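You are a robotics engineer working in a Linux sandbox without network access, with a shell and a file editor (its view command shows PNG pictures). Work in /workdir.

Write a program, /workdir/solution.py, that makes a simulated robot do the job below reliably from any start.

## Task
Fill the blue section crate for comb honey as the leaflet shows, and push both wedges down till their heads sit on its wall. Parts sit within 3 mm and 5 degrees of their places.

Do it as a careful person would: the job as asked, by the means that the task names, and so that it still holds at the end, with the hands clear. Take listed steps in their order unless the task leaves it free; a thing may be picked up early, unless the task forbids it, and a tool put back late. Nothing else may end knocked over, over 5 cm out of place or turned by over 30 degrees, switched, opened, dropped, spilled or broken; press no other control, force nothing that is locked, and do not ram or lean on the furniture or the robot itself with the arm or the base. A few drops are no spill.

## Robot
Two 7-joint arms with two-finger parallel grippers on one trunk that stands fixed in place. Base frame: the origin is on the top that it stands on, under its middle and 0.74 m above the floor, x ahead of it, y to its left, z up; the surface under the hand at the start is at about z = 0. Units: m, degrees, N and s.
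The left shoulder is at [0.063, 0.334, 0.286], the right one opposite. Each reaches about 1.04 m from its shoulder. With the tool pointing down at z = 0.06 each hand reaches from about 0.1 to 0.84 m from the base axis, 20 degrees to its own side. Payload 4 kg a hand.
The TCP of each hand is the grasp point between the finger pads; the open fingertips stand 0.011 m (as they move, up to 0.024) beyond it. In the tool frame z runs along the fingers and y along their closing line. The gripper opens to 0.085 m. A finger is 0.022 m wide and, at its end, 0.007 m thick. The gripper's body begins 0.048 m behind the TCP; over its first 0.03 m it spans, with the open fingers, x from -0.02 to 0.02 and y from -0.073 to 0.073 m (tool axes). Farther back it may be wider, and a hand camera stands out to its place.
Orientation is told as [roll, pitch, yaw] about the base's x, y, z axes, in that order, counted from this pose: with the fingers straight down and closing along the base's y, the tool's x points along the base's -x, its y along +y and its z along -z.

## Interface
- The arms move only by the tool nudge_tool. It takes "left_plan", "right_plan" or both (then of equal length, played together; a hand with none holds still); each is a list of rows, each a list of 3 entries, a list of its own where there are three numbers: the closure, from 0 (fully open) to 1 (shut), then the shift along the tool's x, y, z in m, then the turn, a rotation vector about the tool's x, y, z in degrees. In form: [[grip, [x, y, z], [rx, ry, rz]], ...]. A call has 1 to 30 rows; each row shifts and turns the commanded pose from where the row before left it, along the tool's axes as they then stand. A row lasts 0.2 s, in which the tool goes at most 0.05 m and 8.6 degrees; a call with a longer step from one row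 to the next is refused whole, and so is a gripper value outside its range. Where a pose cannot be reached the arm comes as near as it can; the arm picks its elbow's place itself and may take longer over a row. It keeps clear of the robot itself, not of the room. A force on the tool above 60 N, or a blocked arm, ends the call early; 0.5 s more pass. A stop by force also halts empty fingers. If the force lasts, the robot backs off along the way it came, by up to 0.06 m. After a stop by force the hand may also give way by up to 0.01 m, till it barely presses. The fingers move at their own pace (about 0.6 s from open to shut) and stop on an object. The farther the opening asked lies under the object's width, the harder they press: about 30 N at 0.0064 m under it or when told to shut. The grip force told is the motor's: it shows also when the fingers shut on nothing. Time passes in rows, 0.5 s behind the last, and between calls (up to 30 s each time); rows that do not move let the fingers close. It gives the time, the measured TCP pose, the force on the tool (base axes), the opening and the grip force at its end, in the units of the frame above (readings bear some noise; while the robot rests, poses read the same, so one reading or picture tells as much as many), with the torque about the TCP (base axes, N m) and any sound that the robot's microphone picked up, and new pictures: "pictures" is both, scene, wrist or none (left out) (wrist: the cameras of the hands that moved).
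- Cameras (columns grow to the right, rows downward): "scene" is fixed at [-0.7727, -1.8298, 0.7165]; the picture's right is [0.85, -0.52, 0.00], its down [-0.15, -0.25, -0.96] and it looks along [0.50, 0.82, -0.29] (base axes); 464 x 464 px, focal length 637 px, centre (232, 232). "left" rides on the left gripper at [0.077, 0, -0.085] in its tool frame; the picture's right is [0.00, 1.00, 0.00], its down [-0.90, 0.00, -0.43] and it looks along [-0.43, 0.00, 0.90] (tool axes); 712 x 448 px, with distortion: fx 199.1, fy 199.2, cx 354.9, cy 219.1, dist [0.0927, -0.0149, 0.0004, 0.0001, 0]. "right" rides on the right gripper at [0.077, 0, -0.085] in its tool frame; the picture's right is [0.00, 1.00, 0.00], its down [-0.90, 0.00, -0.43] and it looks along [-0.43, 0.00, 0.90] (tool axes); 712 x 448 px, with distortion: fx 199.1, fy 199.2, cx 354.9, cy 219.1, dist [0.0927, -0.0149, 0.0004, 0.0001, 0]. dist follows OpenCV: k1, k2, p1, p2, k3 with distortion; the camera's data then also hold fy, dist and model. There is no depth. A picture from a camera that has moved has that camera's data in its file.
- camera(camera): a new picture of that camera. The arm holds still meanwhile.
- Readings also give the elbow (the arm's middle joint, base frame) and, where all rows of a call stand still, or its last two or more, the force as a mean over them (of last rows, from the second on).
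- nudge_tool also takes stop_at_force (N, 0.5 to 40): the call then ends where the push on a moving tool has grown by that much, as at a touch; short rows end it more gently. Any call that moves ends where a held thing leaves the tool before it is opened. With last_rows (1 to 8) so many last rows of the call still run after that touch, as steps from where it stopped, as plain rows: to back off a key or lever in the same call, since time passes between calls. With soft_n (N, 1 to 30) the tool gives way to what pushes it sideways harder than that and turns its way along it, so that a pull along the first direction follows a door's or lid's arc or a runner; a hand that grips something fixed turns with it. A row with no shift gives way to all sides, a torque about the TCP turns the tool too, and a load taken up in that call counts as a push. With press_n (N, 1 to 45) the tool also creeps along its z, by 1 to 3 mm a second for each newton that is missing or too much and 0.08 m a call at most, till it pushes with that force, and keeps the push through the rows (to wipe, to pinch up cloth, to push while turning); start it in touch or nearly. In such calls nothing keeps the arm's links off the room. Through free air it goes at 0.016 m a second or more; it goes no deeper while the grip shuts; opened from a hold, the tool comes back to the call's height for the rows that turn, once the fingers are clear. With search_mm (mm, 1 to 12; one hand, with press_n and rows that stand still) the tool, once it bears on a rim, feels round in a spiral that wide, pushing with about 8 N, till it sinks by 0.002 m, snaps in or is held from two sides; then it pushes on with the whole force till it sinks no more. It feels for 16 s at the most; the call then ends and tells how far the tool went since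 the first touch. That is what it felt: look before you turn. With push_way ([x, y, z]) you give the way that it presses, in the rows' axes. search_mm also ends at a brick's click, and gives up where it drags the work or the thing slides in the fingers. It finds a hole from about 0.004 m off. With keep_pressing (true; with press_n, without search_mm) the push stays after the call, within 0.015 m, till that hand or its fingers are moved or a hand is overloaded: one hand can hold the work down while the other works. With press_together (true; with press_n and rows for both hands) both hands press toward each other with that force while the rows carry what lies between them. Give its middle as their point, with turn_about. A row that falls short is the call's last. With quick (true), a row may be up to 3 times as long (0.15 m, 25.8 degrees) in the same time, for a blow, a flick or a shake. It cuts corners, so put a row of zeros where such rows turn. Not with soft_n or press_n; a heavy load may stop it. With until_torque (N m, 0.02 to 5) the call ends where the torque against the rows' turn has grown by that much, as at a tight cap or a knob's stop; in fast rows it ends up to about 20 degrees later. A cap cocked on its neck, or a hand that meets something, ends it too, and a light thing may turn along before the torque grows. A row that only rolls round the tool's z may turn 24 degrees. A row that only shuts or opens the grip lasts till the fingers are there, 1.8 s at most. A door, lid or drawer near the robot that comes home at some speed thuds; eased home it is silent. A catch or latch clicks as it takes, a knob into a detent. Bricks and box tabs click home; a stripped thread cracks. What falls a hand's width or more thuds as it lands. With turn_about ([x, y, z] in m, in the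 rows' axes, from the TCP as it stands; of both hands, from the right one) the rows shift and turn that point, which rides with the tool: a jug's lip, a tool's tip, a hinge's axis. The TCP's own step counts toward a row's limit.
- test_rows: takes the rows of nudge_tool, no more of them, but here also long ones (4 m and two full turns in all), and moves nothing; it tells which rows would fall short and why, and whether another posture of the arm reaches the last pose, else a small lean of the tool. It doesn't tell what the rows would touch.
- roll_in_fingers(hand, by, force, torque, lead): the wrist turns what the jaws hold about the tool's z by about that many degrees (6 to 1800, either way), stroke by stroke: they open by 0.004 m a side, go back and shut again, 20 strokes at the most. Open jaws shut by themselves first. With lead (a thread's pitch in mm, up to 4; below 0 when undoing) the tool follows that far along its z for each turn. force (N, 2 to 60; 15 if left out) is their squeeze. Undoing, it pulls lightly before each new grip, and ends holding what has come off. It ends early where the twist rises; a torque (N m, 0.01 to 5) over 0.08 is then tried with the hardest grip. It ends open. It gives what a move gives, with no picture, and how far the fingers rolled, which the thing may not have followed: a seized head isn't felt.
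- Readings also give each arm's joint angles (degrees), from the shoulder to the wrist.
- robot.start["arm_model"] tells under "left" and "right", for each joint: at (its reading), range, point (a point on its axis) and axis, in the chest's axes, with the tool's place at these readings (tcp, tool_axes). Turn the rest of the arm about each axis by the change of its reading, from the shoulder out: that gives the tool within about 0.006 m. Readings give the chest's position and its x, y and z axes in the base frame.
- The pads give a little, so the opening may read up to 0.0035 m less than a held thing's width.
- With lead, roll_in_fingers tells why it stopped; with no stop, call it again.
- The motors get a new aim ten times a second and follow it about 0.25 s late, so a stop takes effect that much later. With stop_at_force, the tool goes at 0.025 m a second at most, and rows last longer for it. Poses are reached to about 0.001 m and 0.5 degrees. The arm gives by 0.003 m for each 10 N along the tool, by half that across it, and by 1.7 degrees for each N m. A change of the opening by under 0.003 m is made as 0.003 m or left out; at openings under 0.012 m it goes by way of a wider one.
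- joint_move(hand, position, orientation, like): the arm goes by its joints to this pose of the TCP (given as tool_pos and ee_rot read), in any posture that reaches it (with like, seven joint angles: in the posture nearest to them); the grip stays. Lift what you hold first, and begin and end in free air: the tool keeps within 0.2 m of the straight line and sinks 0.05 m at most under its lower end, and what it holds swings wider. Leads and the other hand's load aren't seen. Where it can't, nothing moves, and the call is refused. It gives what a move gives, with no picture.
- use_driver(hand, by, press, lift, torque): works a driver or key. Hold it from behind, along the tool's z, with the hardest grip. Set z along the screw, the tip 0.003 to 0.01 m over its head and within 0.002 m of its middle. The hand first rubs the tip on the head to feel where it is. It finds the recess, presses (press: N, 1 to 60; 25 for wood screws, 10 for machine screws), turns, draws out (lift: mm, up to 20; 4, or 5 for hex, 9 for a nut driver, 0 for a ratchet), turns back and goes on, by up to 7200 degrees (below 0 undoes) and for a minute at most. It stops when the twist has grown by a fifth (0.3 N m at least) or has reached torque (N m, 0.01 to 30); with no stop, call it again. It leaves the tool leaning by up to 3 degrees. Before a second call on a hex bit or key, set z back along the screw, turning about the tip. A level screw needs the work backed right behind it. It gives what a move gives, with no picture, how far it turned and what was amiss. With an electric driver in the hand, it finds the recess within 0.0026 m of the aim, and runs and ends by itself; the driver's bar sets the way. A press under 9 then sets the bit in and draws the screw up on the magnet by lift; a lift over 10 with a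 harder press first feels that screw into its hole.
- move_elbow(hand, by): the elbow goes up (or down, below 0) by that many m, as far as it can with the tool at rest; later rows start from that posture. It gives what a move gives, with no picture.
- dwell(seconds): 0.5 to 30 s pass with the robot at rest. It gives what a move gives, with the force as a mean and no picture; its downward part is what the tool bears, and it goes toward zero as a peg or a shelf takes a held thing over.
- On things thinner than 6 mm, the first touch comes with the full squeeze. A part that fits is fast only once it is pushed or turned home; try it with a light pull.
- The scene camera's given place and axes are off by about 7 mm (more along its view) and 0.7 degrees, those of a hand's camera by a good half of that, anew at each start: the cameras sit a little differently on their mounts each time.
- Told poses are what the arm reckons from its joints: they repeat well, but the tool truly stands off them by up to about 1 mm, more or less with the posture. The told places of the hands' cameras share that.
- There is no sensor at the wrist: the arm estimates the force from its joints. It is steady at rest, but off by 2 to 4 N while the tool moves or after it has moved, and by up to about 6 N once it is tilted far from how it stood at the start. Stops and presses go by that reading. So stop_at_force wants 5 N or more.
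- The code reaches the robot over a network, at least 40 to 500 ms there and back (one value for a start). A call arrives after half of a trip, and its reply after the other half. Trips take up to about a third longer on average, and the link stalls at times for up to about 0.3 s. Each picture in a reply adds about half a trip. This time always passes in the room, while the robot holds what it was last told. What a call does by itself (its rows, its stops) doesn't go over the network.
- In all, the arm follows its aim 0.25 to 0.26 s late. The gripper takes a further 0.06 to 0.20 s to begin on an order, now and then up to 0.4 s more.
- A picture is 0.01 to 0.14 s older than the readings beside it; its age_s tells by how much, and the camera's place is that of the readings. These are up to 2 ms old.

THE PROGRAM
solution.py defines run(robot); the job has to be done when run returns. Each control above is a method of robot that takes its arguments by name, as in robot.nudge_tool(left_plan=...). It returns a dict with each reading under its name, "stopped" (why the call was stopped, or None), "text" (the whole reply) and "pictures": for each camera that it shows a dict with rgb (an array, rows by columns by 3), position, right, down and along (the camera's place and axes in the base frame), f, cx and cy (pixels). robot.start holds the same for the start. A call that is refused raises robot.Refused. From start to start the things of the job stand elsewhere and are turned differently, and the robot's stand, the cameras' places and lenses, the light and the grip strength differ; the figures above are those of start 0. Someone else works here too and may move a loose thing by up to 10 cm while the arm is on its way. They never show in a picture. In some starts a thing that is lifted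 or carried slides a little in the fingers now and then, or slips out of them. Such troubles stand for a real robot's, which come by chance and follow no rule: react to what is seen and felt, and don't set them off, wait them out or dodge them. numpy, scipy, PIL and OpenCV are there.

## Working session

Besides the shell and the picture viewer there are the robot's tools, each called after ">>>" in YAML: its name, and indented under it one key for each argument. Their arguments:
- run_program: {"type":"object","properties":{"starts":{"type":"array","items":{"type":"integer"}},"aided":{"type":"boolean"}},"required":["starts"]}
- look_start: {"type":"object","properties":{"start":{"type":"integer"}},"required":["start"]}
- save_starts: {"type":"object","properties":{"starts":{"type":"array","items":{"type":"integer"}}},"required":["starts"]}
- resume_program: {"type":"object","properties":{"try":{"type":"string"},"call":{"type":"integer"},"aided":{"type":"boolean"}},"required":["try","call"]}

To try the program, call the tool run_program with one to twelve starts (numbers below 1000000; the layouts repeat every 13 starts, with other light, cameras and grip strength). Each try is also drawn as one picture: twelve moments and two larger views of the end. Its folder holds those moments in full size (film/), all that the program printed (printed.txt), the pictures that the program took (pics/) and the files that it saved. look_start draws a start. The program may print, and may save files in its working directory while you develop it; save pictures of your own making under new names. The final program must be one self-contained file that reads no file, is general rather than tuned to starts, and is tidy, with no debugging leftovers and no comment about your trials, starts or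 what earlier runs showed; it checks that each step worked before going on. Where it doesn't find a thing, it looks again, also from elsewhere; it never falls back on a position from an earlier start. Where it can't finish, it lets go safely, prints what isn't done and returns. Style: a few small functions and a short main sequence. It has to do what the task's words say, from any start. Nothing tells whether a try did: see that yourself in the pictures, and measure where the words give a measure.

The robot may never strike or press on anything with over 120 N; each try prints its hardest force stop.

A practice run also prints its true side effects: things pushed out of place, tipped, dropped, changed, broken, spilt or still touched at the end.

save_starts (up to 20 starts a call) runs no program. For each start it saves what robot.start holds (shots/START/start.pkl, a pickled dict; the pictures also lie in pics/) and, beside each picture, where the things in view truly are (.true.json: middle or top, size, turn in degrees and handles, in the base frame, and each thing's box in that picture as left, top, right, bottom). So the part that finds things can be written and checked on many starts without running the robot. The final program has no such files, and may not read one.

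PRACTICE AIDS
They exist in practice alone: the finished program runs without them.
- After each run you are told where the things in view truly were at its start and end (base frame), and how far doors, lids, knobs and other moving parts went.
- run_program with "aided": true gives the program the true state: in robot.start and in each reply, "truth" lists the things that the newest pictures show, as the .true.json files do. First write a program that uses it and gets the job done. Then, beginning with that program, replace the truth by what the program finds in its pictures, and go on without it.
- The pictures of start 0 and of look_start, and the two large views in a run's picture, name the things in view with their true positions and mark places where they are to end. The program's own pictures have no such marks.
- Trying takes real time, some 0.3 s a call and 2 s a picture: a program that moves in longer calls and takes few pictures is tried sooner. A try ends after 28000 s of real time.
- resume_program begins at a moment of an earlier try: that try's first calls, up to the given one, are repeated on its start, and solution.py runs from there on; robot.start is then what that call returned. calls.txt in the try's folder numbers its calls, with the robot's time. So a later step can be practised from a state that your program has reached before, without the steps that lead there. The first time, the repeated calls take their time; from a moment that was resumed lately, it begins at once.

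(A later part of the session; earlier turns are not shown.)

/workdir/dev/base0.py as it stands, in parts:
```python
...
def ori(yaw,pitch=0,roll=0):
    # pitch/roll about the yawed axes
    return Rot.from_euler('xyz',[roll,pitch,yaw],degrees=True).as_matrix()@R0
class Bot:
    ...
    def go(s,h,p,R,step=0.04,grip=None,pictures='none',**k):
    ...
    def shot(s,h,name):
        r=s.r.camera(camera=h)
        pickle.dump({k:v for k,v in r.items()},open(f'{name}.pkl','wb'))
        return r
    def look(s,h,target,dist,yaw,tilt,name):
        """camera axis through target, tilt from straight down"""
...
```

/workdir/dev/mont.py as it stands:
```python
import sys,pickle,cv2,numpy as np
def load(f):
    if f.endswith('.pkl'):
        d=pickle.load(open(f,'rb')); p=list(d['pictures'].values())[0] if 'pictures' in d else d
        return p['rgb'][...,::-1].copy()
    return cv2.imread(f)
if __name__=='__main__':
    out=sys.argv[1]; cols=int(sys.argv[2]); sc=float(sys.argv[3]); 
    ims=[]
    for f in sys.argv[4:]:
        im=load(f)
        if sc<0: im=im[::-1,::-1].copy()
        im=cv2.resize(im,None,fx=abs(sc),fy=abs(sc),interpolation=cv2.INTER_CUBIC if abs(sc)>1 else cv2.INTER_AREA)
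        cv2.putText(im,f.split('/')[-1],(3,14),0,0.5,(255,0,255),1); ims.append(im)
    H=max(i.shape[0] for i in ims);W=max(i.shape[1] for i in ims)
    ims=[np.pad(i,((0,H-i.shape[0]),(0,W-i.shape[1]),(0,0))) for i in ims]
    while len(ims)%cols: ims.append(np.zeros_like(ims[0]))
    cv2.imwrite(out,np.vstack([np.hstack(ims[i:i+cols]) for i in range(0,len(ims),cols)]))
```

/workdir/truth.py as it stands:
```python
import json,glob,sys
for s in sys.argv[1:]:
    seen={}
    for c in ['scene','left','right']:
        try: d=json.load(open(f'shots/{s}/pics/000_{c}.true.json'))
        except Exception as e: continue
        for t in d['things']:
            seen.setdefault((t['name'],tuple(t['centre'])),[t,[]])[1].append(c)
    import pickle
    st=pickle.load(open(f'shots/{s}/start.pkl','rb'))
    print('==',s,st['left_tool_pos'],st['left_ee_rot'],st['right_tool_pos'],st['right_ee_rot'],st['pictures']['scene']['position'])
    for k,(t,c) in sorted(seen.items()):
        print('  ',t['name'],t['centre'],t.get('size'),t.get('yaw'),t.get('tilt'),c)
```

```bash
cd /workdir; python3 truth.py 13 26 14 20 33 | grep -v yellow | cut -c1-120; python3 -c "
import pickle
for s in [0,13,26,1,14,2,15]:
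    d=pickle.load(open(f'shots/{s}/start.pkl','rb'))
    for c in ['left','right']:
        p=d['pictures'][c]; print(s,c,p['f'],p['fy'],p['cx'],p['cy'],p['dist'],p['rgb'].shape,(p['position']-d[c+'_tool_pos']).round(4),p['along'],p['right'],d[c+'_ee_rot'])
"
```

```text
== 13 [0.46, -0.0107, 0.3687] [0.0, -0.1, 0.1] [0.0625, -0.6763, 0.3157] [0.0, 0.0, 0.0] [-0.4235 -1.2114  0.4727]
   board rack [0.263, -0.693, 0.021] [0.16, 0.1, 0.042] -80.0 0 ['scene', 'left', 'right']
   follower board [0.288, -0.688, 0.078] [0.216, 0.01, 0.135] -80.0 0 ['scene', 'left', 'right']
   honey section [0.01, -0.211, 0.054] [0.108, 0.048, 0.108] -78.0 0 ['scene', 'left', 'right']
   honey section [0.095, -0.151, 0.054] [0.108, 0.048, 0.108] -90.0 0 ['scene', 'left', 'right']
   honey section [0.192, -0.138, 0.054] [0.108, 0.048, 0.108] -95.0 0 ['scene', 'left', 'right']
   honey section [0.284, -0.156, 0.054] [0.108, 0.048, 0.108] -74.0 0 ['scene', 'left', 'right']
   section crate [0.216, -0.371, 0.038] [0.228, 0.133, 0.075] 90.0 0 ['scene', 'left', 'right']
   slotted separator [0.239, -0.697, 0.047] [0.236, 0.003, 0.074] -80.0 0 ['scene', 'left', 'right']
   wedge [0.119, -0.612, 0.051] [0.024, 0.02, 0.082] -93.0 0 ['scene', 'left', 'right']
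   wedge [0.123, -0.543, 0.051] [0.024, 0.02, 0.082] -93.0 0 ['scene', 'left', 'right']
   wedge rack [0.119, -0.577, 0.03] [0.13, 0.06, 0.06] -93.0 0 ['scene', 'left', 'right']
== 26 [0.4578, -0.0436, 0.3685] [0.0, 0.0, 0.0] [0.0678, -0.8054, 0.2616] [0.0, 0.0, 0.0] [-0.0839 -1.7212  0.479 ]
   board rack [0.263, -0.693, 0.021] [0.16, 0.1, 0.042] -80.0 0 ['scene', 'left', 'right']
   follower board [0.287, -0.689, 0.078] [0.216, 0.01, 0.135] -80.0 0 ['scene', 'left', 'right']
   honey section [0.01, -0.211, 0.054] [0.108, 0.048, 0.108] -78.0 0 ['scene', 'left', 'right']
   honey section [0.192, -0.138, 0.054] [0.108, 0.048, 0.108] -95.0 0 ['scene', 'left', 'right']
   honey section [0.284, -0.156, 0.054] [0.108, 0.048, 0.108] -74.0 0 ['scene', 'left', 'right']
   section crate [0.216, -0.371, 0.038] [0.228, 0.133, 0.075] 90.0 0 ['scene', 'left', 'right']
   section crate leaflet [0.483, -0.357, 0.133] [0.42, 0.193, 0.265] -82.0 0 ['scene', 'left', 'right']
   slotted separator [0.238, -0.698, 0.047] [0.236, 0.003, 0.074] -80.0 0 ['scene', 'left', 'right']
   wedge [0.118, -0.612, 0.051] [0.024, 0.02, 0.082] -93.0 0 ['scene', 'left', 'right']
   wedge [0.123, -0.543, 0.051] [0.024, 0.02, 0.082] -93.0 0 ['scene', 'left', 'right']
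   wedge rack [0.119, -0.577, 0.03] [0.13, 0.06, 0.06] -93.0 0 ['scene', 'left', 'right']
== 14 [0.4241, 0.34, 0.2665] [0.0, -0.1, 0.0] [0.457, -0.0506, 0.3627] [0.0, 0.0, -0.1] [-0.0647 -0.1327  0.9971]
   follower board [0.229, -0.198, 0.078] [0.216, 0.01, 0.135] -74.0 0 ['scene', 'left', 'right']
   honey section [-0.001, 0.095, 0.054] [0.108, 0.048, 0.108] -6.0 0 ['scene', 'left', 'right']
   honey section [0.04, 0.224, 0.054] [0.108, 0.048, 0.108] -6.0 0 ['scene', 'left', 'right']
   honey section [0.217, 0.392, 0.054] [0.108, 0.048, 0.108] 63.0 0 ['scene', 'left', 'right']
   honey section [0.23, 0.269, 0.054] [0.108, 0.048, 0.108] 8.0 0 ['scene', 'left', 'right']
   section crate [0.162, 0.058, 0.038] [0.228, 0.133, 0.075] -90.0 0 ['scene', 'left', 'right']
   section crate leaflet [0.424, 0.104, 0.133] [0.42, 0.193, 0.265] -85.0 0 ['scene', 'left', 'right']
   slotted separator [0.18, -0.211, 0.047] [0.236, 0.003, 0.074] -74.0 0 ['scene', 'left', 'right']
   wedge [0.002, -0.212, 0.051] [0.024, 0.02, 0.082] -112.0 0 ['scene', 'left', 'right']
   wedge [0.028, -0.147, 0.051] [0.024, 0.02, 0.082] -112.0 0 ['scene', 'left', 'right']
== 20 [0.5027, 0.5181, 0.3147] [0.0, 0.0, 0.0] [0.499, -0.3355, 0.245] [0.0, -0.1, 0.0] [1.8468 0.4589 0.4185]
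   board rack [0.7, 0.479, 0.021] [0.16, 0.1, 0.042] 55.0 0 ['scene', 'left', 'right']
   follower board [0.679, 0.493, 0.078] [0.216, 0.01, 0.135] 55.0 0 ['scene', 'left', 'right']
   honey section [0.137, 0.226, 0.054] [0.108, 0.048, 0.108] -43.0 0 ['scene', 'left', 'right']
   honey section [0.366, -0.06, 0.054] [0.108, 0.048, 0.108] 129.0 0 ['scene', 'left', 'right']
   honey section [0.526, 0.08, 0.054] [0.108, 0.048, 0.108] 124.0 0 ['scene', 'left', 'right']
   honey section [0.609, 0.194, 0.054] [0.108, 0.048, 0.108] 104.0 0 ['scene', 'left', 'right']
   section crate [0.451, 0.285, 0.038] [0.228, 0.133, 0.075] -119.0 0 ['scene', 'left', 'right']
   section crate leaflet [0.384, 0.588, 0.133] [0.42, 0.193, 0.265] 43.0 0 ['scene', 'left', 'right']
   slotted separator [0.72, 0.464, 0.047] [0.236, 0.003, 0.074] 55.0 0 ['scene', 'left', 'right']
   wedge [0.711, 0.287, 0.051] [0.024, 0.02, 0.082] 66.0 0 ['scene', 'left', 'right']
   wedge [0.739, 0.351, 0.051] [0.024, 0.02, 0.082] 66.0 0 ['scene', 'left', 'right']
   wedge rack [0.727, 0.318, 0.03] [0.13, 0.06, 0.06] 66.0 0 ['scene', 'left', 'right']
== 33 [0.3644, 0.258, 0.3903] [0.0, 0.0, 0.1] [0.4995, -0.3354, 0.2457] [0.0, -0.1, 0.0] [1.4684 0.4684 0.4667]
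   follower board [0.679, 0.493, 0.078] [0.216, 0.01, 0.135] 55.0 0 ['scene', 'left', 'right']
   honey section [0.137, 0.226, 0.054] [0.108, 0.048, 0.108] -43.0 0 ['scene', 'left', 'right']
   honey section [0.366, -0.06, 0.054] [0.108, 0.048, 0.108] 129.0 0 ['scene', 'left', 'right']
   honey section [0.526, 0.08, 0.054] [0.108, 0.048, 0.108] 124.0 0 ['scene', 'left', 'right']
   honey section [0.609, 0.194, 0.054] [0.108, 0.048, 0.108] 104.0 0 ['scene', 'left', 'right']
   section crate [0.451, 0.285, 0.038] [0.228, 0.133, 0.075] -119.0 0 ['scene', 'left', 'right']
   section crate leaflet [0.384, 0.588, 0.133] [0.42, 0.193, 0.265] 43.0 0 ['scene', 'left', 'right']
   slotted separator [0.72, 0.464, 0.047] [0.236, 0.003, 0.074] 55.0 0 ['scene', 'left', 'right']
   wedge [0.711, 0.287, 0.051] [0.024, 0.02, 0.082] 66.0 0 ['scene', 'left', 'right']
   wedge [0.739, 0.351, 0.051] [0.024, 0.02, 0.082] 66.0 0 ['scene', 'left', 'right']
0 left 199.1 199.2 354.9 219.1 [ 0.0927 -0.0149  0.0004  0.0001  0.    ] (448, 712, 3) [-0.0759 -0.0008  0.0852] [ 4.318e-01  6.000e-04 -9.020e-01] [-1.6e-03  1.0e+00 -1.0e-04] [0.0, 0.0, 0.0]
0 right 199.1 199.2 354.9 219.1 [ 0.0927 -0.0149  0.0004  0.0001  0.    ] (448, 712, 3) [-0.0758 -0.0004  0.0843] [ 0.4296  0.0031 -0.9031] [-0.0041  1.      0.0015] [0.1, 0.1, 0.1]
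13 left 199.1 199.2 354.9 219.1 [ 0.0927 -0.0149  0.0004  0.0001  0.    ] (448, 712, 3) [-0.0761  0.0006  0.0853] [ 4.309e-01 -8.000e-04 -9.024e-01] [-5.0e-04  1.0e+00 -1.1e-03] [0.0, -0.1, 0.1]
13 right 199.1 199.2 354.9 219.1 [ 0.0927 -0.0149  0.0004  0.0001  0.    ] (448, 712, 3) [-0.0766  0.0004  0.084 ] [ 4.307e-01  2.000e-04 -9.025e-01] [5.e-04 1.e+00 4.e-04] [0.0, 0.0, 0.0]
26 left 199.1 199.2 354.9 219.1 [ 0.0927 -0.0149  0.0004  0.0001  0.    ] (448, 712, 3) [-0.0769  0.001   0.0851] [ 0.4306 -0.0019 -0.9025] [ 0.002   1.     -0.0011] [0.0, 0.0, 0.0]
26 right 199.1 199.2 354.9 219.1 [ 0.0927 -0.0149  0.0004  0.0001  0.    ] (448, 712, 3) [-0.0769  0.0006  0.0843] [ 0.4298 -0.002  -0.9029] [ 0.002   1.     -0.0012] [0.0, 0.0, 0.0]
1 left 199.1 199.2 354.9 219.1 [ 0.0927 -0.0149  0.0004  0.0001  0.    ] (448, 712, 3) [-0.0776  0.0011  0.0856] [ 0.4303  0.0011 -0.9027] [0.0026 1.     0.0025] [0.1, 0.0, -0.1]
1 right 199.1 199.2 354.9 219.1 [ 0.0927 -0.0149  0.0004  0.0001  0.    ] (448, 712, 3) [-0.0774  0.0009  0.0841] [ 4.302e-01  3.000e-04 -9.028e-01] [0.0014 1.     0.001 ] [0.0, 0.0, 0.0]
14 left 199.1 199.2 354.9 219.1 [ 0.0927 -0.0149  0.0004  0.0001  0.    ] (448, 712, 3) [-0.0764  0.0011  0.0854] [ 0.432   0.     -0.9019] [-2.e-04  1.e+00 -1.e-04] [0.0, -0.1, 0.0]
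14 right 199.1 199.2 354.9 219.1 [ 0.0927 -0.0149  0.0004  0.0001  0.    ] (448, 712, 3) [-0.0769  0.0007  0.0842] [ 4.308e-01  1.000e-04 -9.024e-01] [3.e-04 1.e+00 3.e-04] [0.0, 0.0, -0.1]
2 left 199.1 199.2 354.9 219.1 [ 0.0927 -0.0149  0.0004  0.0001  0.    ] (448, 712, 3) [-0.076  -0.0008  0.085 ] [ 0.4295  0.     -0.9031] [-0.0025  1.     -0.0012] [0.0, 0.0, 0.0]
2 right 199.1 199.2 354.9 219.1 [ 0.0927 -0.0149  0.0004  0.0001  0.    ] (448, 712, 3) [-0.0764 -0.0006  0.0842] [ 0.4304  0.0016 -0.9026] [-2.1e-03  1.0e+00  8.0e-04] [0.1, -0.1, 0.0]
15 left 199.1 199.2 354.9 219.1 [ 0.0927 -0.0149  0.0004  0.0001  0.    ] (448, 712, 3) [-0.0773  0.      0.0852] [ 0.4289  0.0016 -0.9033] [-2.0e-04  1.0e+00  1.7e-03] [0.0, 0.0, 0.0]
15 right 199.1 199.2 354.9 219.1 [ 0.0927 -0.0149  0.0004  0.0001  0.    ] (448, 712, 3) [-0.0774 -0.0001  0.0844] [ 4.289e-01  7.000e-04 -9.034e-01] [-6.e-04  1.e+00  4.e-04] [-0.1, 0.1, 0.0]
```

```bash
cd /workdir; cat dev/base0.py > solution.py; cat >> solution.py <<'E'
def run(robot):
    b=Bot(robot)
    T={}
    for t in robot.start['truth']: T.setdefault(t['name'],[]).append(t)
    h='left'
    w=min(T['wedge'],key=lambda t:t['centre'][1]); wc=np.array(w['centre']); wy=w['yaw']
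    b.go(h,[0.45,0.35,0.36],ori(0))
    b.go(h,[0.6,0.3,0.33],ori(wy-90))
    b.look(h,[0.667,0.388,0.07],0.17,wy-90,15,'w0')
    b.look(h,[0.667,0.388,0.07],0.17,wy,15,'w1')
    b.go(h,[wc[0],wc[1],0.2],ori(wy-90))
    b.go(h,[wc[0],wc[1],0.125],ori(wy-90),grip=0.45)
    b.shot(h,'w2')
    b.go(h,[wc[0],wc[1],0.087],ori(wy-90),step=0.01)
    b.shot(h,'w3')
    b.last=robot.nudge_tool(left_plan=[[1,[0,0,0],[0,0,0]]]); b.grip[h]=1
    print(b.last['text'])
    b.shot(h,'w4')
    b.go(h,[wc[0],wc[1],0.2],ori(wy-90),step=0.02)
    b.shot(h,'w5')
    P=np.array([0.55,0.1,0.33])
    b.go(h,P,ori(-90))
    b.go('right',[0.5,-0.3,0.33],ori(60))
    b.look('right',P+[0,0,-0.0],0.17,90,85,'x0')
    for i,y in enumerate([-45,0,45,90]):
        b.go(h,P,ori(y))
        b.shot('right',f'x{i+1}')
    b.go('right',[0.5,-0.3,0.33],ori(60))
    b.go(h,[wc[0],wc[1],0.2],ori(wy-90))
    b.go(h,[wc[0],wc[1],0.088],ori(wy-90),step=0.01,stop_at_force=8)
    b.last=robot.nudge_tool(left_plan=[[0.45,[0,0,0],[0,0,0]]]); b.grip[h]=0.45
    b.go(h,[wc[0],wc[1],0.25],ori(wy-90))
    for nm,z,k in [('slotted separator',0.074,'s'),('follower board',0.135,'f')]:
        s=T[nm][0]; c=np.array(s['centre']); y=s['yaw']
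        if k=='s':
            b.look(h,[0.606,0.51,0.07],0.25,y+90,40,'r0')
            b.go(h,[c[0],c[1],0.25],ori(y))
        b.go(h,[c[0],c[1],0.2],ori(y),grip=0.75 if k=='s' else 0.65)
        b.shot(h,k+'0')
        b.go(h,[c[0],c[1],z],ori(y),step=0.01,stop_at_force=8)
        b.shot(h,k+'1')
        g=b.grip[h]
        b.last=robot.nudge_tool(left_plan=[[1,[0,0,0],[0,0,0]]]); b.grip[h]=1
        b.go(h,[c[0],c[1],0.3],ori(y),step=0.02)
        b.shot(h,k+'2')
        b.go(h,P,ori(0))
        b.look('right',P+[0,0,-0.02],0.2,90,85,k+'3')
        b.go(h,P,ori(20)); b.shot('right',k+'4')
        b.go('right',[0.5,-0.3,0.33],ori(60))
        b.go(h,[c[0],c[1],0.3],ori(y))
        b.go(h,[c[0],c[1],z+0.001],ori(y),step=0.01,stop_at_force=8)
        b.last=robot.nudge_tool(left_plan=[[g,[0,0,0],[0,0,0]]]); b.grip[h]=g
        b.go(h,[c[0],c[1],0.25],ori(y))
E
```

```text
(no output)
```

>>> run_program:
  starts: [5]
  aided: true

```text
start 5: the program ran to its end; ended at 116 s after 69 calls; force stops 0; side effects: none; picture: runs/005_start5/film.png
truly, at the start (base frame, m): section crate middle [0.587, 0.178, 0.038], turned 44.0 degrees; slotted separator middle [0.628, 0.498, 0.047], turned 59.0 degrees; honey section middle [0.418, -0.05, 0.054], turned 71.0 degrees; honey section middle [0.351, 0.063, 0.054], turned -137.0 degrees; honey section middle [0.385, 0.25, 0.054], turned 70.0 degrees; honey section middle [0.508, 0.347, 0.054], turned 131.0 degrees; follower board middle [0.585, 0.523, 0.078], turned 59.0 degrees; wedge middle [0.635, 0.372, 0.051], turned 30.0 degrees; wedge middle [0.696, 0.408, 0.051], turned 30.0 degrees; section crate leaflet middle [0.332, 0.579, 0.133], turned 47.0 degrees; board rack middle [0.606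, 0.51, 0.021], turned 59.0 degrees; wedge rack middle [0.667, 0.388, 0.03], turned 30.0 degrees
truly, at the end (base frame, m): section crate middle [0.587, 0.178, 0.038], turned 44.0 degrees; slotted separator middle [0.627, 0.495, 0.047], turned 59.0 degrees; honey section middle [0.418, -0.05, 0.054], turned 71.0 degrees; honey section middle [0.351, 0.063, 0.054], turned -137.0 degrees; honey section middle [0.385, 0.25, 0.054], turned 70.0 degrees; honey section middle [0.508, 0.347, 0.054], turned 131.0 degrees; follower board middle [0.583, 0.52, 0.078], turned 59.0 degrees; wedge middle [0.635, 0.372, 0.051], turned 30.0 degrees; wedge middle [0.695, 0.408, 0.051], turned 30.0 degrees; board rack middle [0.605, 0.509, 0.021], turned 59.0 degrees; wedge rack middle [0.666, 0.388, 0.03], turned 30.0 degrees; section crate leaflet middle [0.332, 0.579, 0.133], turned 47.0 degrees
truly, parts that move: yellow fittings box lid flap turns from 90 (shut) to 0 (open) degrees: 0 at the start, 0 to 0 on the way, 0 at the end
 -27.3 -145.4   -9.6] [-27.4   7.8 -13.6] F [-1.2, 1.5, -2.1] w 0.0852 0.1 J [-13.5, 84.2, -148.9, 84.7, 83.9, 117.6, 175.3] None t 69.0
left go [0.55 0.1  0.33] err [-0.3 -0.1 -0.2] [ 0.2  0.2 -0.3] F [1.0, 0.9, -4.2] w 0.004 28.9 J [33.8, 33.0, 17.9, 57.8, -9.4, 90.7, 141.5] None t 70.3
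right go [ 0.5  -0.3   0.33] err [ 7.6 67.7  4. ] [12.1 -3.6  4.8] F [-1.0, 1.7, 2.5] w 0.0852 0.1 J [-26.3, 70.8, -129.6, 81.5, 70.3, 117.5, 175.1] None t 71.8
left go [0.628 0.498 0.3  ] err [-1.2  1.2  1.3] [ 0.2 -0.3  0.2] F [0.2, 0.1, -2.2] w 0.004 28.3 J [-6.0, 41.7, 27.0, 48.7, -17.6, 92.3, 146.8] None t 74.7
left go [0.628 0.498 0.075] err [-0.7 -1.1  2. ] [0.2 0.3 0.2] F [-1.0, -0.1, -0.4] w 0.0036 27.5 J [-4.1, 52.0, 24.7, 71.9, -21.9, 60.8, 151.9] None t 84.3
left go [0.628 0.498 0.25 ] err [-1.4  1.  -2.6] [-0.4 -0.5 -0.4] F [-0.1, -1.0, -0.7] w 0.0208 0.1 J [-5.1, 42.5, 27.1, 57.5, -18.6, 83.4, 149.2] None t 88.3
left go [0.585 0.523 0.2  ] err [-0.4 -0.1  0. ] [-0.2  0.1  0.1] F [1.2, 2.1, -0.5] w 0.03 0.1 J [-6.5, 40.0, 26.4, 71.4, -17.5, 72.6, 153.8] None t 89.5
left go [0.585 0.523 0.135] err [0.5 0.3 0.9] [-0.1  0.2  0.1] F [-0.7, 0.0, -0.2] w 0.03 0.1 J [-6.5, 44.0, 25.8, 76.7, -19.7, 63.9, 155.7] None t 93.5
left go [0.585 0.523 0.3  ] err [-0.9  0.3 -0.8] [0.  0.  0.1] F [-0.1, 0.5, -3.2] w 0.01 32.5 J [-7.6, 36.6, 27.1, 58.6, -15.8, 88.0, 151.4] None t 97.2
left go [0.55 0.1  0.33] err [ 0.1 -0.3  0. ] [-0.  -0.1 -0.1] F [1.4, 0.9, -2.6] w 0.01 32.9 J [30.4, 32.6, 10.9, 57.8, -5.8, 90.0, 158.9] None t 100.1
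right go [0.55   0.0131 0.3505] err [ -28.4 -150.5  -10.6] [-28.4   7.9 -14.1] F [-0.6, -1.0, 1.4] w 0.0852 0.2 J [-14.2, 83.5, -147.9, 84.8, 83.2, 117.6, 175.1] None t 101.3
left go [0.55 0.1  0.33] err [ 0.   0.8 -1. ] [0.3 0.  0. ] F [-0.4, 0.4, -2.4] w 0.01 33.1 J [32.2, 32.8, 14.4, 57.9, -7.4, 90.3, 140.0] None t 102.6
right go [ 0.5  -0.3   0.33] err [ 7.  65.9  3.3] [12.3 -3.4  4.9] F [0.7, 1.3, -0.8] w 0.0852 0.1 J [-26.7, 70.9, -129.5, 81.6, 70.0, 117.3, 175.2] None t 104.1
left go [0.585 0.523 0.3  ] err [ 0.3  0.4 -0.7] [ 0.  -0.1 -0.1] F [-1.7, 1.3, -3.0] w 0.01 32.3 J [-7.3, 36.7, 27.7, 58.5, -16.2, 88.0, 151.8] None t 107.1
left go [0.585 0.523 0.136] err [ 0.5 -0.8  0.5] [-0.   0.4 -0.1] F [-0.5, 1.3, -0.9] w 0.01 33.0 J [-7.0, 43.8, 24.6, 76.6, -18.6, 63.8, 154.9] None t 114.2
left go [0.585 0.523 0.25 ] err [-0.1  0.7  0. ] [ 0.1 -0.1  0.4] F [-1.6, 0.7, -2.6] w 0.03 0.0 J [-6.5, 37.9, 27.5, 65.9, -16.7, 79.9, 152.5] None t 116.3
```

```bash
cd /workdir; R=runs/005_start5; cut -c1-200 $R/printed.txt | head -50; python3 dev/mont.py pics/t.png 3 0.95 $R/w[0-5].pkl $R/x[02].pkl $R/r0.pkl $R/s[1-3].pkl
```

```text
left go [0.45 0.35 0.36] err [0.2 0.1 0.1] [0.  0.  0.1] F [-0.5, 0.8, -1.5] w 0.0852 0.1 J [25.9, 11.5, 36.8, 85.8, -6.9, 85.1, -169.2] None t 2.1
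left go [0.6  0.3  0.33] err [ 0.3 -1.1 -0.5] [-0.   0.1 -0.3] F [-0.4, -0.3, -2.5] w 0.0852 0.1 J [14.2, 33.2, 22.8, 58.1, -12.4, 90.9, -114.7] None t 4.3
left go [0.675  0.3741 0.1365] err [ 0.8  0.9 -0. ] [-0.1 -0.2  0.2] F [-0.5, -1.2, -0.4] w 0.0852 0.1 J [9.5, 55.3, 24.3, 52.8, -10.5, 78.9, -112.1] None t 6.1
left go [0.6809 0.396  0.1365] err [-1.3 -2.4  0.1] [ 0.3  0.1 -3.6] F [-0.1, 3.2, 0.0] w 0.0852 0.1 J [11.3, 76.7, 94.4, 40.7, -83.3, 113.4, -175.6] None t 10.9
left go [0.635 0.372 0.2  ] err [-0.3  0.6  0.2] [-0.3  0.2 -0.2] F [-1.5, 2.1, -0.1] w 0.0852 0.1 J [26.5, 59.1, 80.1, 67.8, -58.0, 93.6, -80.3] None t 13.8
left go [0.635 0.372 0.125] err [0.3 0.6 0. ] [ 0.2  0.  -0.1] F [-1.3, 2.8, 3.1] w 0.0472 0.2 J [28.0, 65.0, 78.7, 74.4, -62.7, 86.5, -76.8] None t 14.8
left go [0.635 0.372 0.087] err [-0.2 -0.8 -0.4] [-0.2 -0.1  0.3] F [-1.0, 0.9, -1.5] w 0.0472 0.1 J [27.8, 67.4, 76.1, 76.8, -64.8, 82.7, -75.8] None t 16.4
time: 17.8
left_tool_pos: [0.635, 0.3713, 0.0874]
left_ee_rot: [0.0, -0.1, -59.8]
left_ft_force: [-0.8, 0.5, -1.1]
left_mean force: [-0.92, 0.59, -1.26]
left_moment: [-0.08, -0.18, -0.09]
left_gripper_width: 0.024
left_finger_force: 32.8
left_joint angles: [27.9, 67.3, 76.1, 76.7, -64.7, 82.7, -75.8]
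left_elbow: [0.41, 0.1559, 0.4422]
right_tool_pos: [0.499, -0.3357, 0.2455]
right_ee_rot: [0.0, 0.0, 0.0]
right_ft_force: [-0.1, 0.7, 0.5]
right_mean force: [-0.1, 0.61, 0.54]
right_moment: [-0.12, -0.04, -0.02]
right_gripper_width: 0.0852
right_finger_force: 0.0
right_joint angles: [-44.3, 47.5, -84.6, 90.7, 47.4, 85.5, 137.4]
right_elbow: [0.271, -0.552, 0.575]
left joints allow a turn about the tool's z of: [330.0, -100.0]
chest position: [-0.0001, 0.0001, 0.2856]
chest axes: [[1.0, 0.0, 0.0], [0.0, 1.0, 0.0], [0.0, 0.0, 1.0]]
left go [0.635 0.372 0.2  ] err [-0.2  0.3  0.5] [-0.1 -0.1  0.2] F [-0.3, 3.3, -0.7] w 0.024 32.9 J [26.9, 59.4, 81.0, 68.1, -58.5, 93.7, -80.4] None t 19.8
left go [0.55 0.1  0.33] err [-1.4 -1.  -1.7] [ 0.3  0.1 -0.3] F [1.3, 1.9, -0.3] w 0.024 32.7 J [56.5, 48.7, 83.9, 59.4, -50.5, 105.5, -83.5] None t 22.1
right go [ 0.5  -0.3   0.33] err [-1.4 -1.1 -6.1] [ 0.2 -0.2 -4.1] F [0.1, 1.2, -1.3] w 0.0852 0.0 J [-32.8, 62.9, -116.3, 80.6, 64.4, 117.4, 175.4] None t 24.3
right go [0.55   0.043  0.3679] err [ -21.8 -139.1  -18.9] [-23.3   7.3 -12.6] F [-2.7, -0.8, -0.9] w 0.0852 0.1 J [-8.3, 86.0, -153.0, 84.1, 88.9, 117.5, 175.5] None t 26.3
left go [0.55 0.1  0.33] err [ 0.  -0.2  0.3] [ 0.1 -0.1  0. ] F [-0.2, 1.9, 0.3] w 0.024 32.6 J [56.3, 48.7, 84.2, 59.2, -50.9, 105.7, -128.6] None t 28.2
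left go [0.55 0.1  0.33] err [ 0.2 -0.3 -0.2] [-0.1  0.2 -0.3] F [-0.3, 1.1, -0.9] w 0.024 32.5 J [56.2, 50.1, 87.1, 59.0, -53.5, 107.5, -172.2] None t 30.1
left go [0.55 0.1  0.33] err [-0.5  0.9 -0.5] [ -0.4  -0.4 -35.9] F [-0.2, 1.0, -2.4] w 0.024 33.1 J [55.9, 58.9, 106.3, 60.2, -68.8, 117.5, -175.0] None t 31.4
left go [0.55 0.1  0.33] err [-0.9  1.4 -1.5] [ -0.2  -0.6 -80.5] F [-0.8, 1.6, -1.0] w 0.024 32.3 J [56.0, 59.0, 106.3, 60.5, -68.7, 117.4, -175.3] None t 32.3
right go [ 0.5  -0.3   0.33] err [ 5.6 57.3  4.3] [ 9.7 -2.7  3.3] F [0.1, -0.6, 0.3] w 0.0852 0.1 J [-27.3, 68.7, -126.6, 80.7, 68.6, 117.5, 175.1] None t 34.0
left go [0.635 0.372 0.2  ] err [-0.1  0.9  1.2] [ 0.1 -0.3 -0.1] F [-2.0, 1.0, 0.3] w 0.024 33.0 J [25.3, 54.5, 71.0, 68.3, -50.5, 87.9, -83.7] None t 36.4
left go [0.635 0.372 0.088] err [-0.4 -0.8  0.1] [ 0.2 -0.3  0.1] F [-1.6, 0.1, 0.9] w 0.024 32.7 J [26.3, 62.7, 67.7, 76.9, -57.6, 76.8, -78.8] None t 41.5
left go [0.635 0.372 0.25 ] err [ 0.1 -1.2 -0.4] [ 0.1 -0.   0.1] F [-1.4, 0.9, -2.1] w 0.0468 0.1 J [24.2, 52.1, 72.2, 61.9, -48.7, 94.3, -86.8] None t 45.0
left go [0.6617 0.4765 0.1984] err [ 0.2 -0.2  0.4] [ 0.1 -0.2 -0. ] F [0.3, 0.2, -0.2] w 0.0468 0.1 J [1.6, 61.6, 45.8, 32.9, -27.6, 102.2, 54.0] None t 49.7
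left go [0.628 0.498 0.25 ] err [-0.7  0.6  0.8] [-0.2 -0.2  0.1] F [-1.6, 0.1, 0.6] w 0.0468 0.1 J [-5.1, 42.7, 26.9, 56.5, -18.3, 84.3, 148.4] None t 52.9
left go [0.628 0.498 0.2  ] err [ 0.2  0.3 -0.6] [ 0.   0.4 -0. ] F [-0.1, 1.4, -0.1] w 0.0208 0.1 J [-3.9, 45.1, 27.6, 61.9, -19.4, 77.5, 149.6] None t 53.9
left go [0.628 0.498 0.074] err [ 0.3 -0.2  0.7] [0.2 0.1 0. ] F [0.3, -0.2, -3.0] w 0.0208 0.0 J [-4.2, 52.3, 24.7, 71.9, -22.0, 60.5, 152.1] None t 60.3
left go [0.628 0.498 0.3  ] err [-1.5  1.1 -0.4] [-0.2 -0.7  0.4] F [-2.4, 0.7, -4.1] w 0.004 28.3 J [-5.7, 41.5, 28.1, 49.6, -18.8, 91.7, 147.4] None t 64.7
left go [0.55 0.1  0.33] err [-1.  -0.4  1.1] [-0.1  0.1 -0.1] F [-0.8, 1.7, -5.3] w 0.004 28.3 J [30.8, 32.6, 11.9, 57.7, -6.5, 90.4, 159.3] None t 67.6
right go [0.55   0.0131 0.3505] err [ -27.3 -145.4   -9.6] [-27.4   7.8 -13.6] F [-1.2, 1.5, -2.1] w 0.0852 0.1 J [-13.5, 84.2, -148.9, 84.7, 83.9, 117.6, 175.3] None t 69.0
left go [0.55 0.1  0.33] err [-0.3 -0.1 -0.2] [ 0.2  0.2 -0.3] F [1.0, 0.9, -4.2] w 0.004 28.9 J [33.8, 33.0, 17.9, 57.8, -9.4, 90.7, 141.5] None t 70.3
right go [ 0.5  -0.3   0.33] err [ 7.6 67.7  4. ] [12.1 -3.6  4.8] F [-1.0, 1.7, 2.5] w 0.0852 0.1 J [-26.3, 70.8, -129.6, 81.5, 70.3, 117.5, 175.1] None t 71.8
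```

View /workdir/pics/t.png

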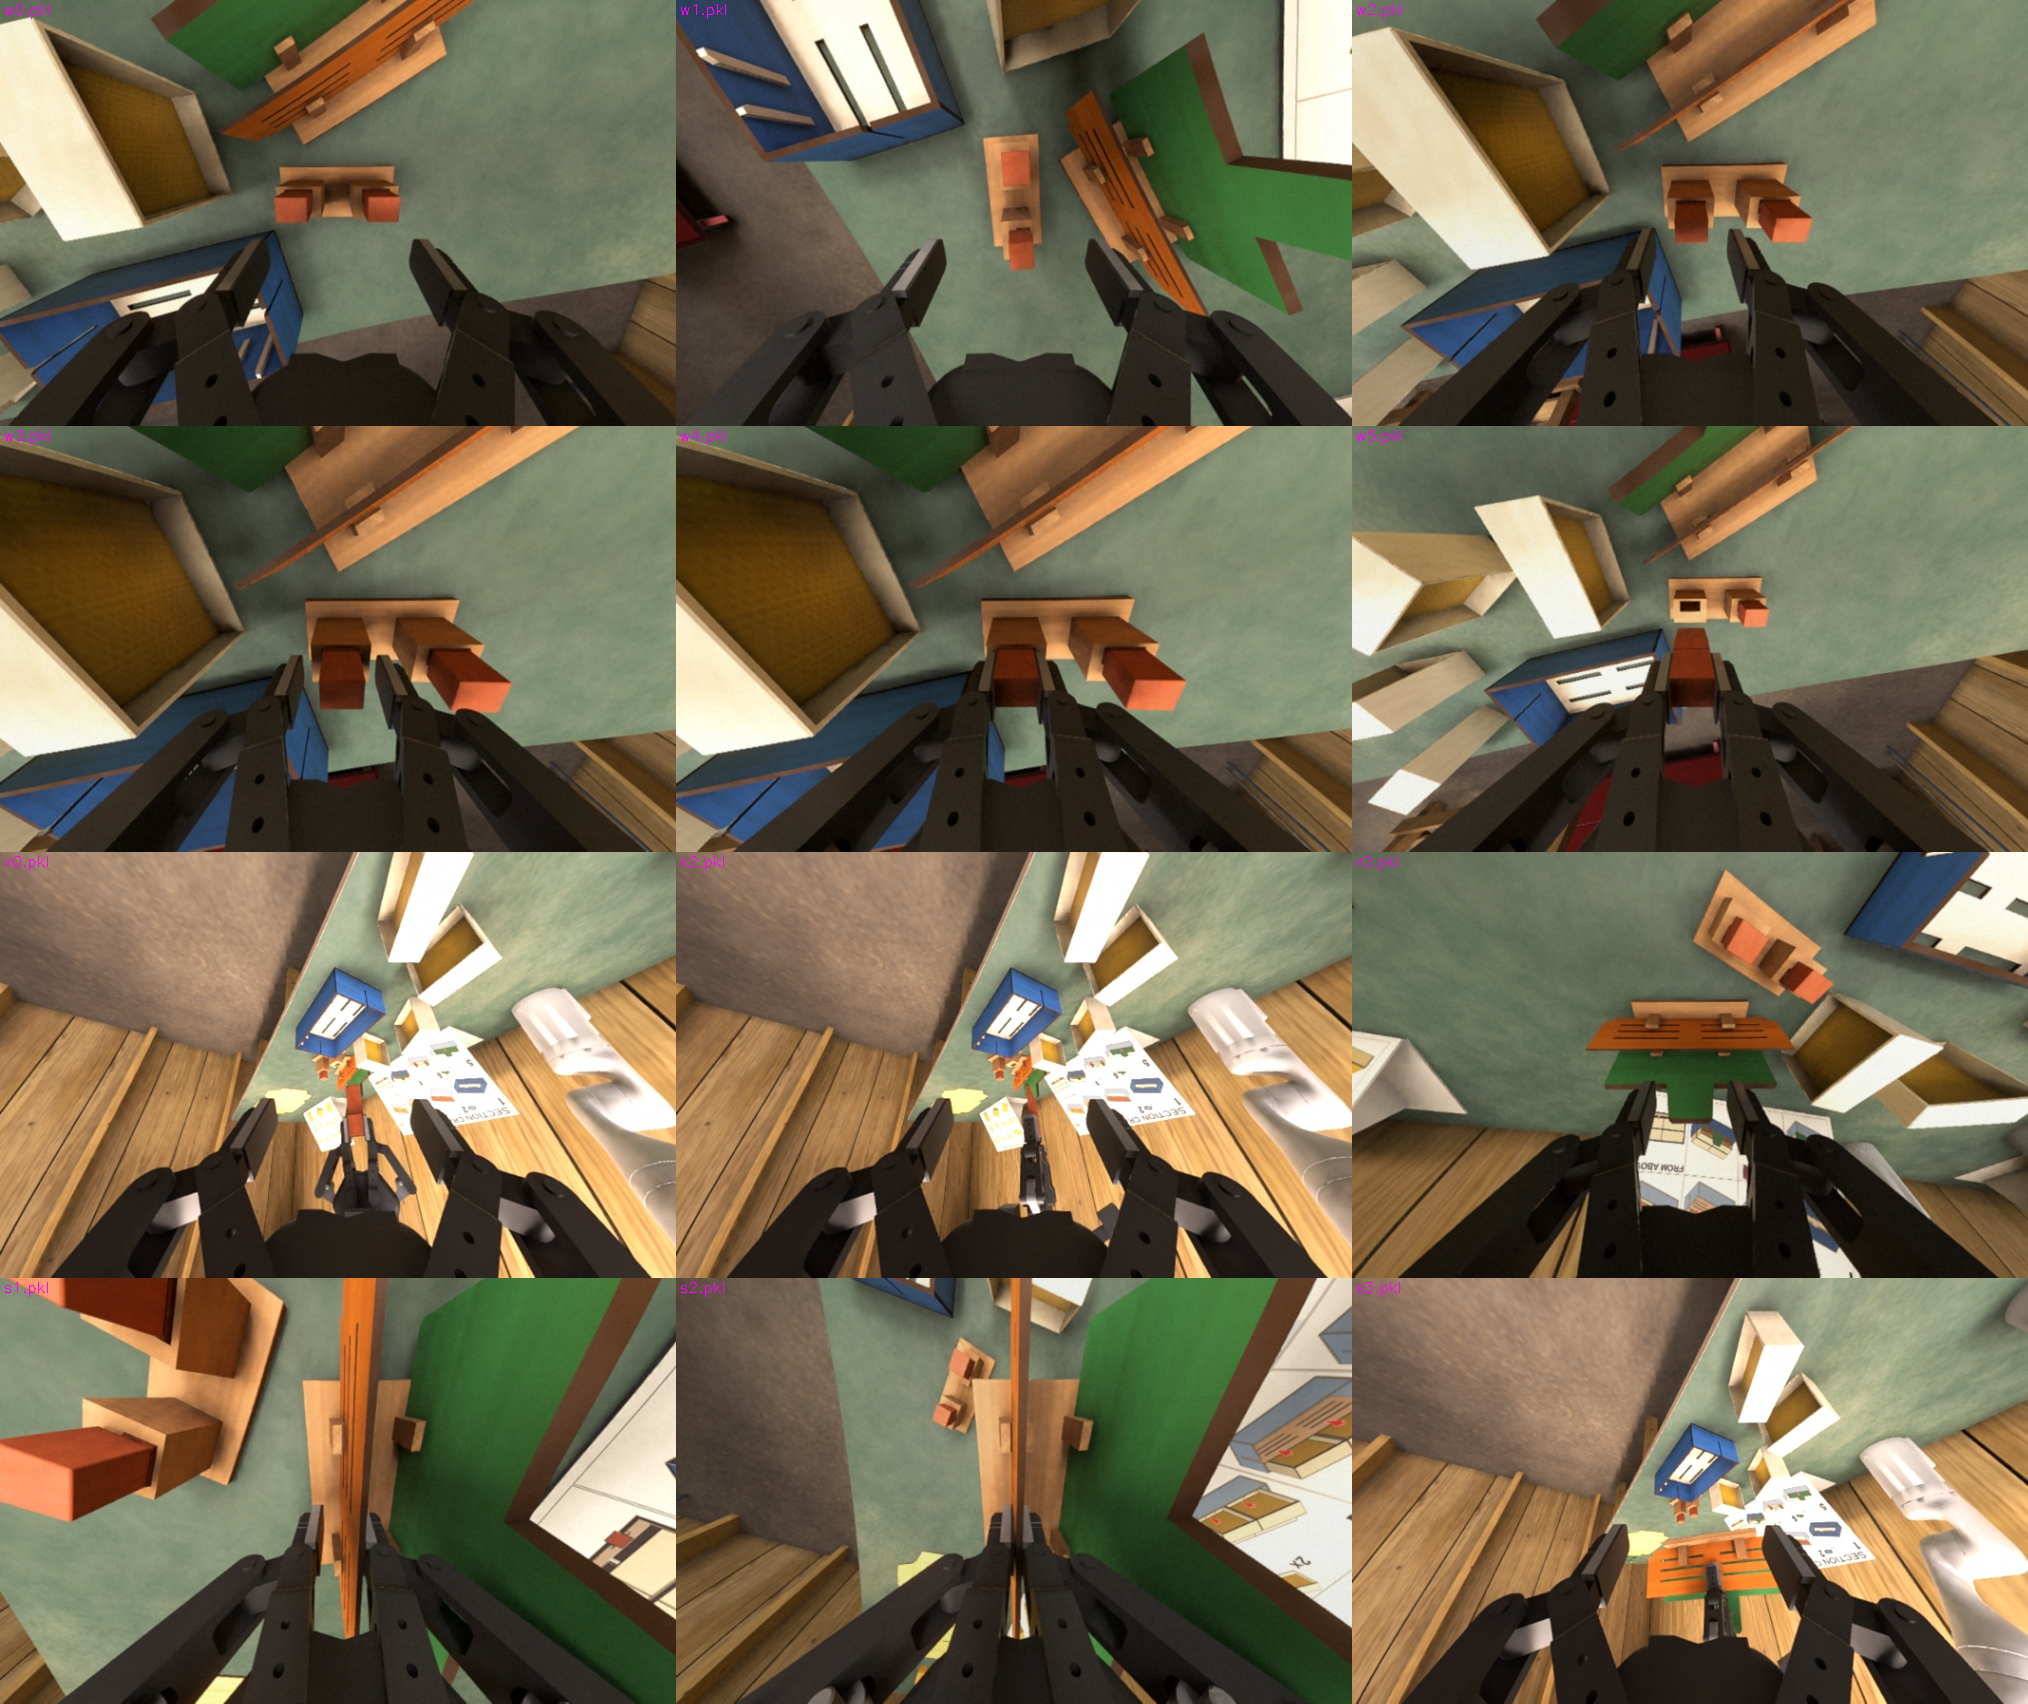

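```bash
cd /workdir; cat > dev/kin0.py <<'E'
import numpy as np
from scipy.spatial.transform import Rotation as Rot
SIGN={'left':np.array([-1,1,1,1,1,1,1.]),'right':np.array([1,1,-1,1,-1,1,-1.])}
SH={'left':np.array([0.06,0.33,0.2857]),'right':np.array([0.06,-0.33,0.2857])}
UP,FORE,HAND=0.4208,0.3143,0.3096
LIM=np.array([[-175,175],[-126,126],[-175,175],[2,145],[-175,175],[-117,117],[-175,175.]])
def poe(model,q):
    R=np.eye(3);t=np.zeros(3);pts=[]
    for p,a,q0,qq in zip(model['point'],model['axis'],model['at'],q):
        p=np.array(p);a=np.array(a);a/=np.linalg.norm(a)
        pts.append(R@p+t)
        Rj=Rot.from_rotvec(a*np.radians(qq-q0)).as_matrix()
        t=t+R@(p-Rj@p);R=R@Rj
    return np.array(pts),R@np.array(model['tcp'])+t,R@np.array(model['tool_axes']).T
if __name__=='__main__':
    import pickle
    np.set_printoptions(precision=4,suppress=True)
    for s in [0,5,12]:
        d=pickle.load(open(f'shots/{s}/start.pkl','rb'))
        for h in ['left','right']:
            P,t,R=poe(d['arm_model'][h],np.zeros(7))
            print(s,h,P.round(4).tolist(),t,R.round(3).tolist())
E
python3 dev/kin0.py; python3 - <<'E'
import pickle,numpy as np
np.set_printoptions(precision=4,suppress=True)
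for n in ['w2','w3','w4','w5']:
    d=pickle.load(open(f'/workdir/runs/005_start5/{n}.pkl','rb'))
    p=d['pictures']['left']; print(n,p['position'],p['right'],p['along'],p['age_s'],d['taken'],d['text'])
E
```

```text
0 left [[0.06, 0.33, -0.1283], [0.06, 0.3354, 0.0], [0.06, 0.3418, 0.2104], [0.06, 0.3353, 0.4207], [0.06, 0.329, 0.6292], [0.0599, 0.3288, 0.7352], [0.06, 0.3286, 0.9027]] [0.0601 0.3285 1.0447] [[-1.0, -0.0, 0.0], [0.0, -1.0, -0.0], [0.0, -0.0, 1.0]]
0 right [[0.06, -0.33, -0.1283], [0.06, -0.3354, 0.0], [0.06, -0.3417, 0.2104], [0.06, -0.3354, 0.4208], [0.06, -0.329, 0.6293], [0.0599, -0.3288, 0.7352], [0.0599, -0.3287, 0.9027]] [ 0.06   -0.3287  1.0447] [[-1.0, 0.0, -0.0], [-0.0, -1.0, -0.0], [-0.0, -0.0, 1.0]]
5 left [[0.06, 0.33, -0.1283], [0.06, 0.3354, 0.0], [0.06, 0.3417, 0.2104], [0.06, 0.3354, 0.4208], [0.06, 0.3291, 0.6292], [0.06, 0.3288, 0.7351], [0.06, 0.3287, 0.9025]] [0.06   0.3287 1.0446] [[-1.0, -0.0, 0.0], [0.0, -1.0, 0.0], [0.0, 0.0, 1.0]]
5 right [[0.06, -0.33, -0.1283], [0.0599, -0.3354, 0.0], [0.0599, -0.3418, 0.2105], [0.06, -0.3354, 0.4208], [0.06, -0.3291, 0.6292], [0.06, -0.3289, 0.7351], [0.0599, -0.3287, 0.9026]] [ 0.0599 -0.3287  1.0446] [[-1.0, -0.0, 0.0], [0.0, -1.0, -0.0], [0.0, -0.0, 1.0]]
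12 left [[0.06, 0.33, -0.1283], [0.06, 0.3354, -0.0], [0.06, 0.3418, 0.2104], [0.06, 0.3354, 0.4207], [0.0599, 0.329, 0.6292], [0.06, 0.3288, 0.7351], [0.06, 0.3286, 0.9025]] [0.06   0.3285 1.0446] [[-1.0, -0.0, -0.0], [0.0, -1.0, -0.0], [-0.0, -0.0, 1.0]]
12 right [[0.06, -0.33, -0.1283], [0.06, -0.3354, 0.0], [0.06, -0.3418, 0.2104], [0.06, -0.3353, 0.4208], [0.06, -0.329, 0.6292], [0.0599, -0.3288, 0.7352], [0.0599, -0.3287, 0.9027]] [ 0.0599 -0.3287  1.0447] [[-1.0, 0.0, -0.0], [-0.0, -1.0, 0.0], [-0.0, 0.0, 1.0]]
w2 [0.5979 0.4386 0.2105] [0.8673 0.4977 0.0022] [ 0.2137 -0.3685 -0.9047] 0.027  taken
w3 [0.5971 0.4379 0.1718] [ 0.8626  0.506  -0.0004] [ 0.2192 -0.3745 -0.901 ] 0.037  taken
w4 [0.5973 0.4378 0.1726] [ 0.8641  0.5032 -0.0001] [ 0.2173 -0.3734 -0.9019] 0.023  taken
w5 [0.5968 0.4386 0.2856] [ 0.864   0.5033 -0.0002] [ 0.2173 -0.3733 -0.9019] 0.04  taken
```

```bash
cd /workdir; cat > dev/mast.py <<'E'
import pickle,numpy as np,cv2
def proj(p,X):
    d=np.atleast_2d(X)-p['position']; z=d@p['along']
    return np.c_[p['cx']+p['f']*(d@p['right'])/z,p['cy']+p['f']*(d@p['down'])/z]
out=[]
for s,box in [(0,(40,0,200,280)),(4,(170,40,270,270)),(6,(330,150,464,380)),(11,(0,0,120,220)),(25,None),(13,None)]:
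    d=pickle.load(open(f'shots/{s}/start.pkl','rb'));p=d['pictures']['scene']
    k=1.4
    im=cv2.resize(p['rgb'][...,::-1],None,fx=k,fy=k,interpolation=cv2.INTER_CUBIC)
    for x in [-0.2,-0.1,0,0.1]:
        P=proj(p,[[x,0,z] for z in np.arange(0,1.11,0.1)])*k
        for i,u in enumerate(P):
            cv2.circle(im,tuple(int(v) for v in u),2,{-0.2:(255,255,0),-0.1:(0,255,0),0:(0,0,255),0.1:(255,0,255)}[x],-1)
            if x==0: cv2.putText(im,str(i),(int(u[0])+3,int(u[1])),0,0.4,(0,0,255))
    out.append(im)
cv2.imwrite('pics/t.png',np.vstack([np.hstack(out[:3]),np.hstack(out[3:])]))
E
python3 dev/mast.py
```

```text
(no output)
```

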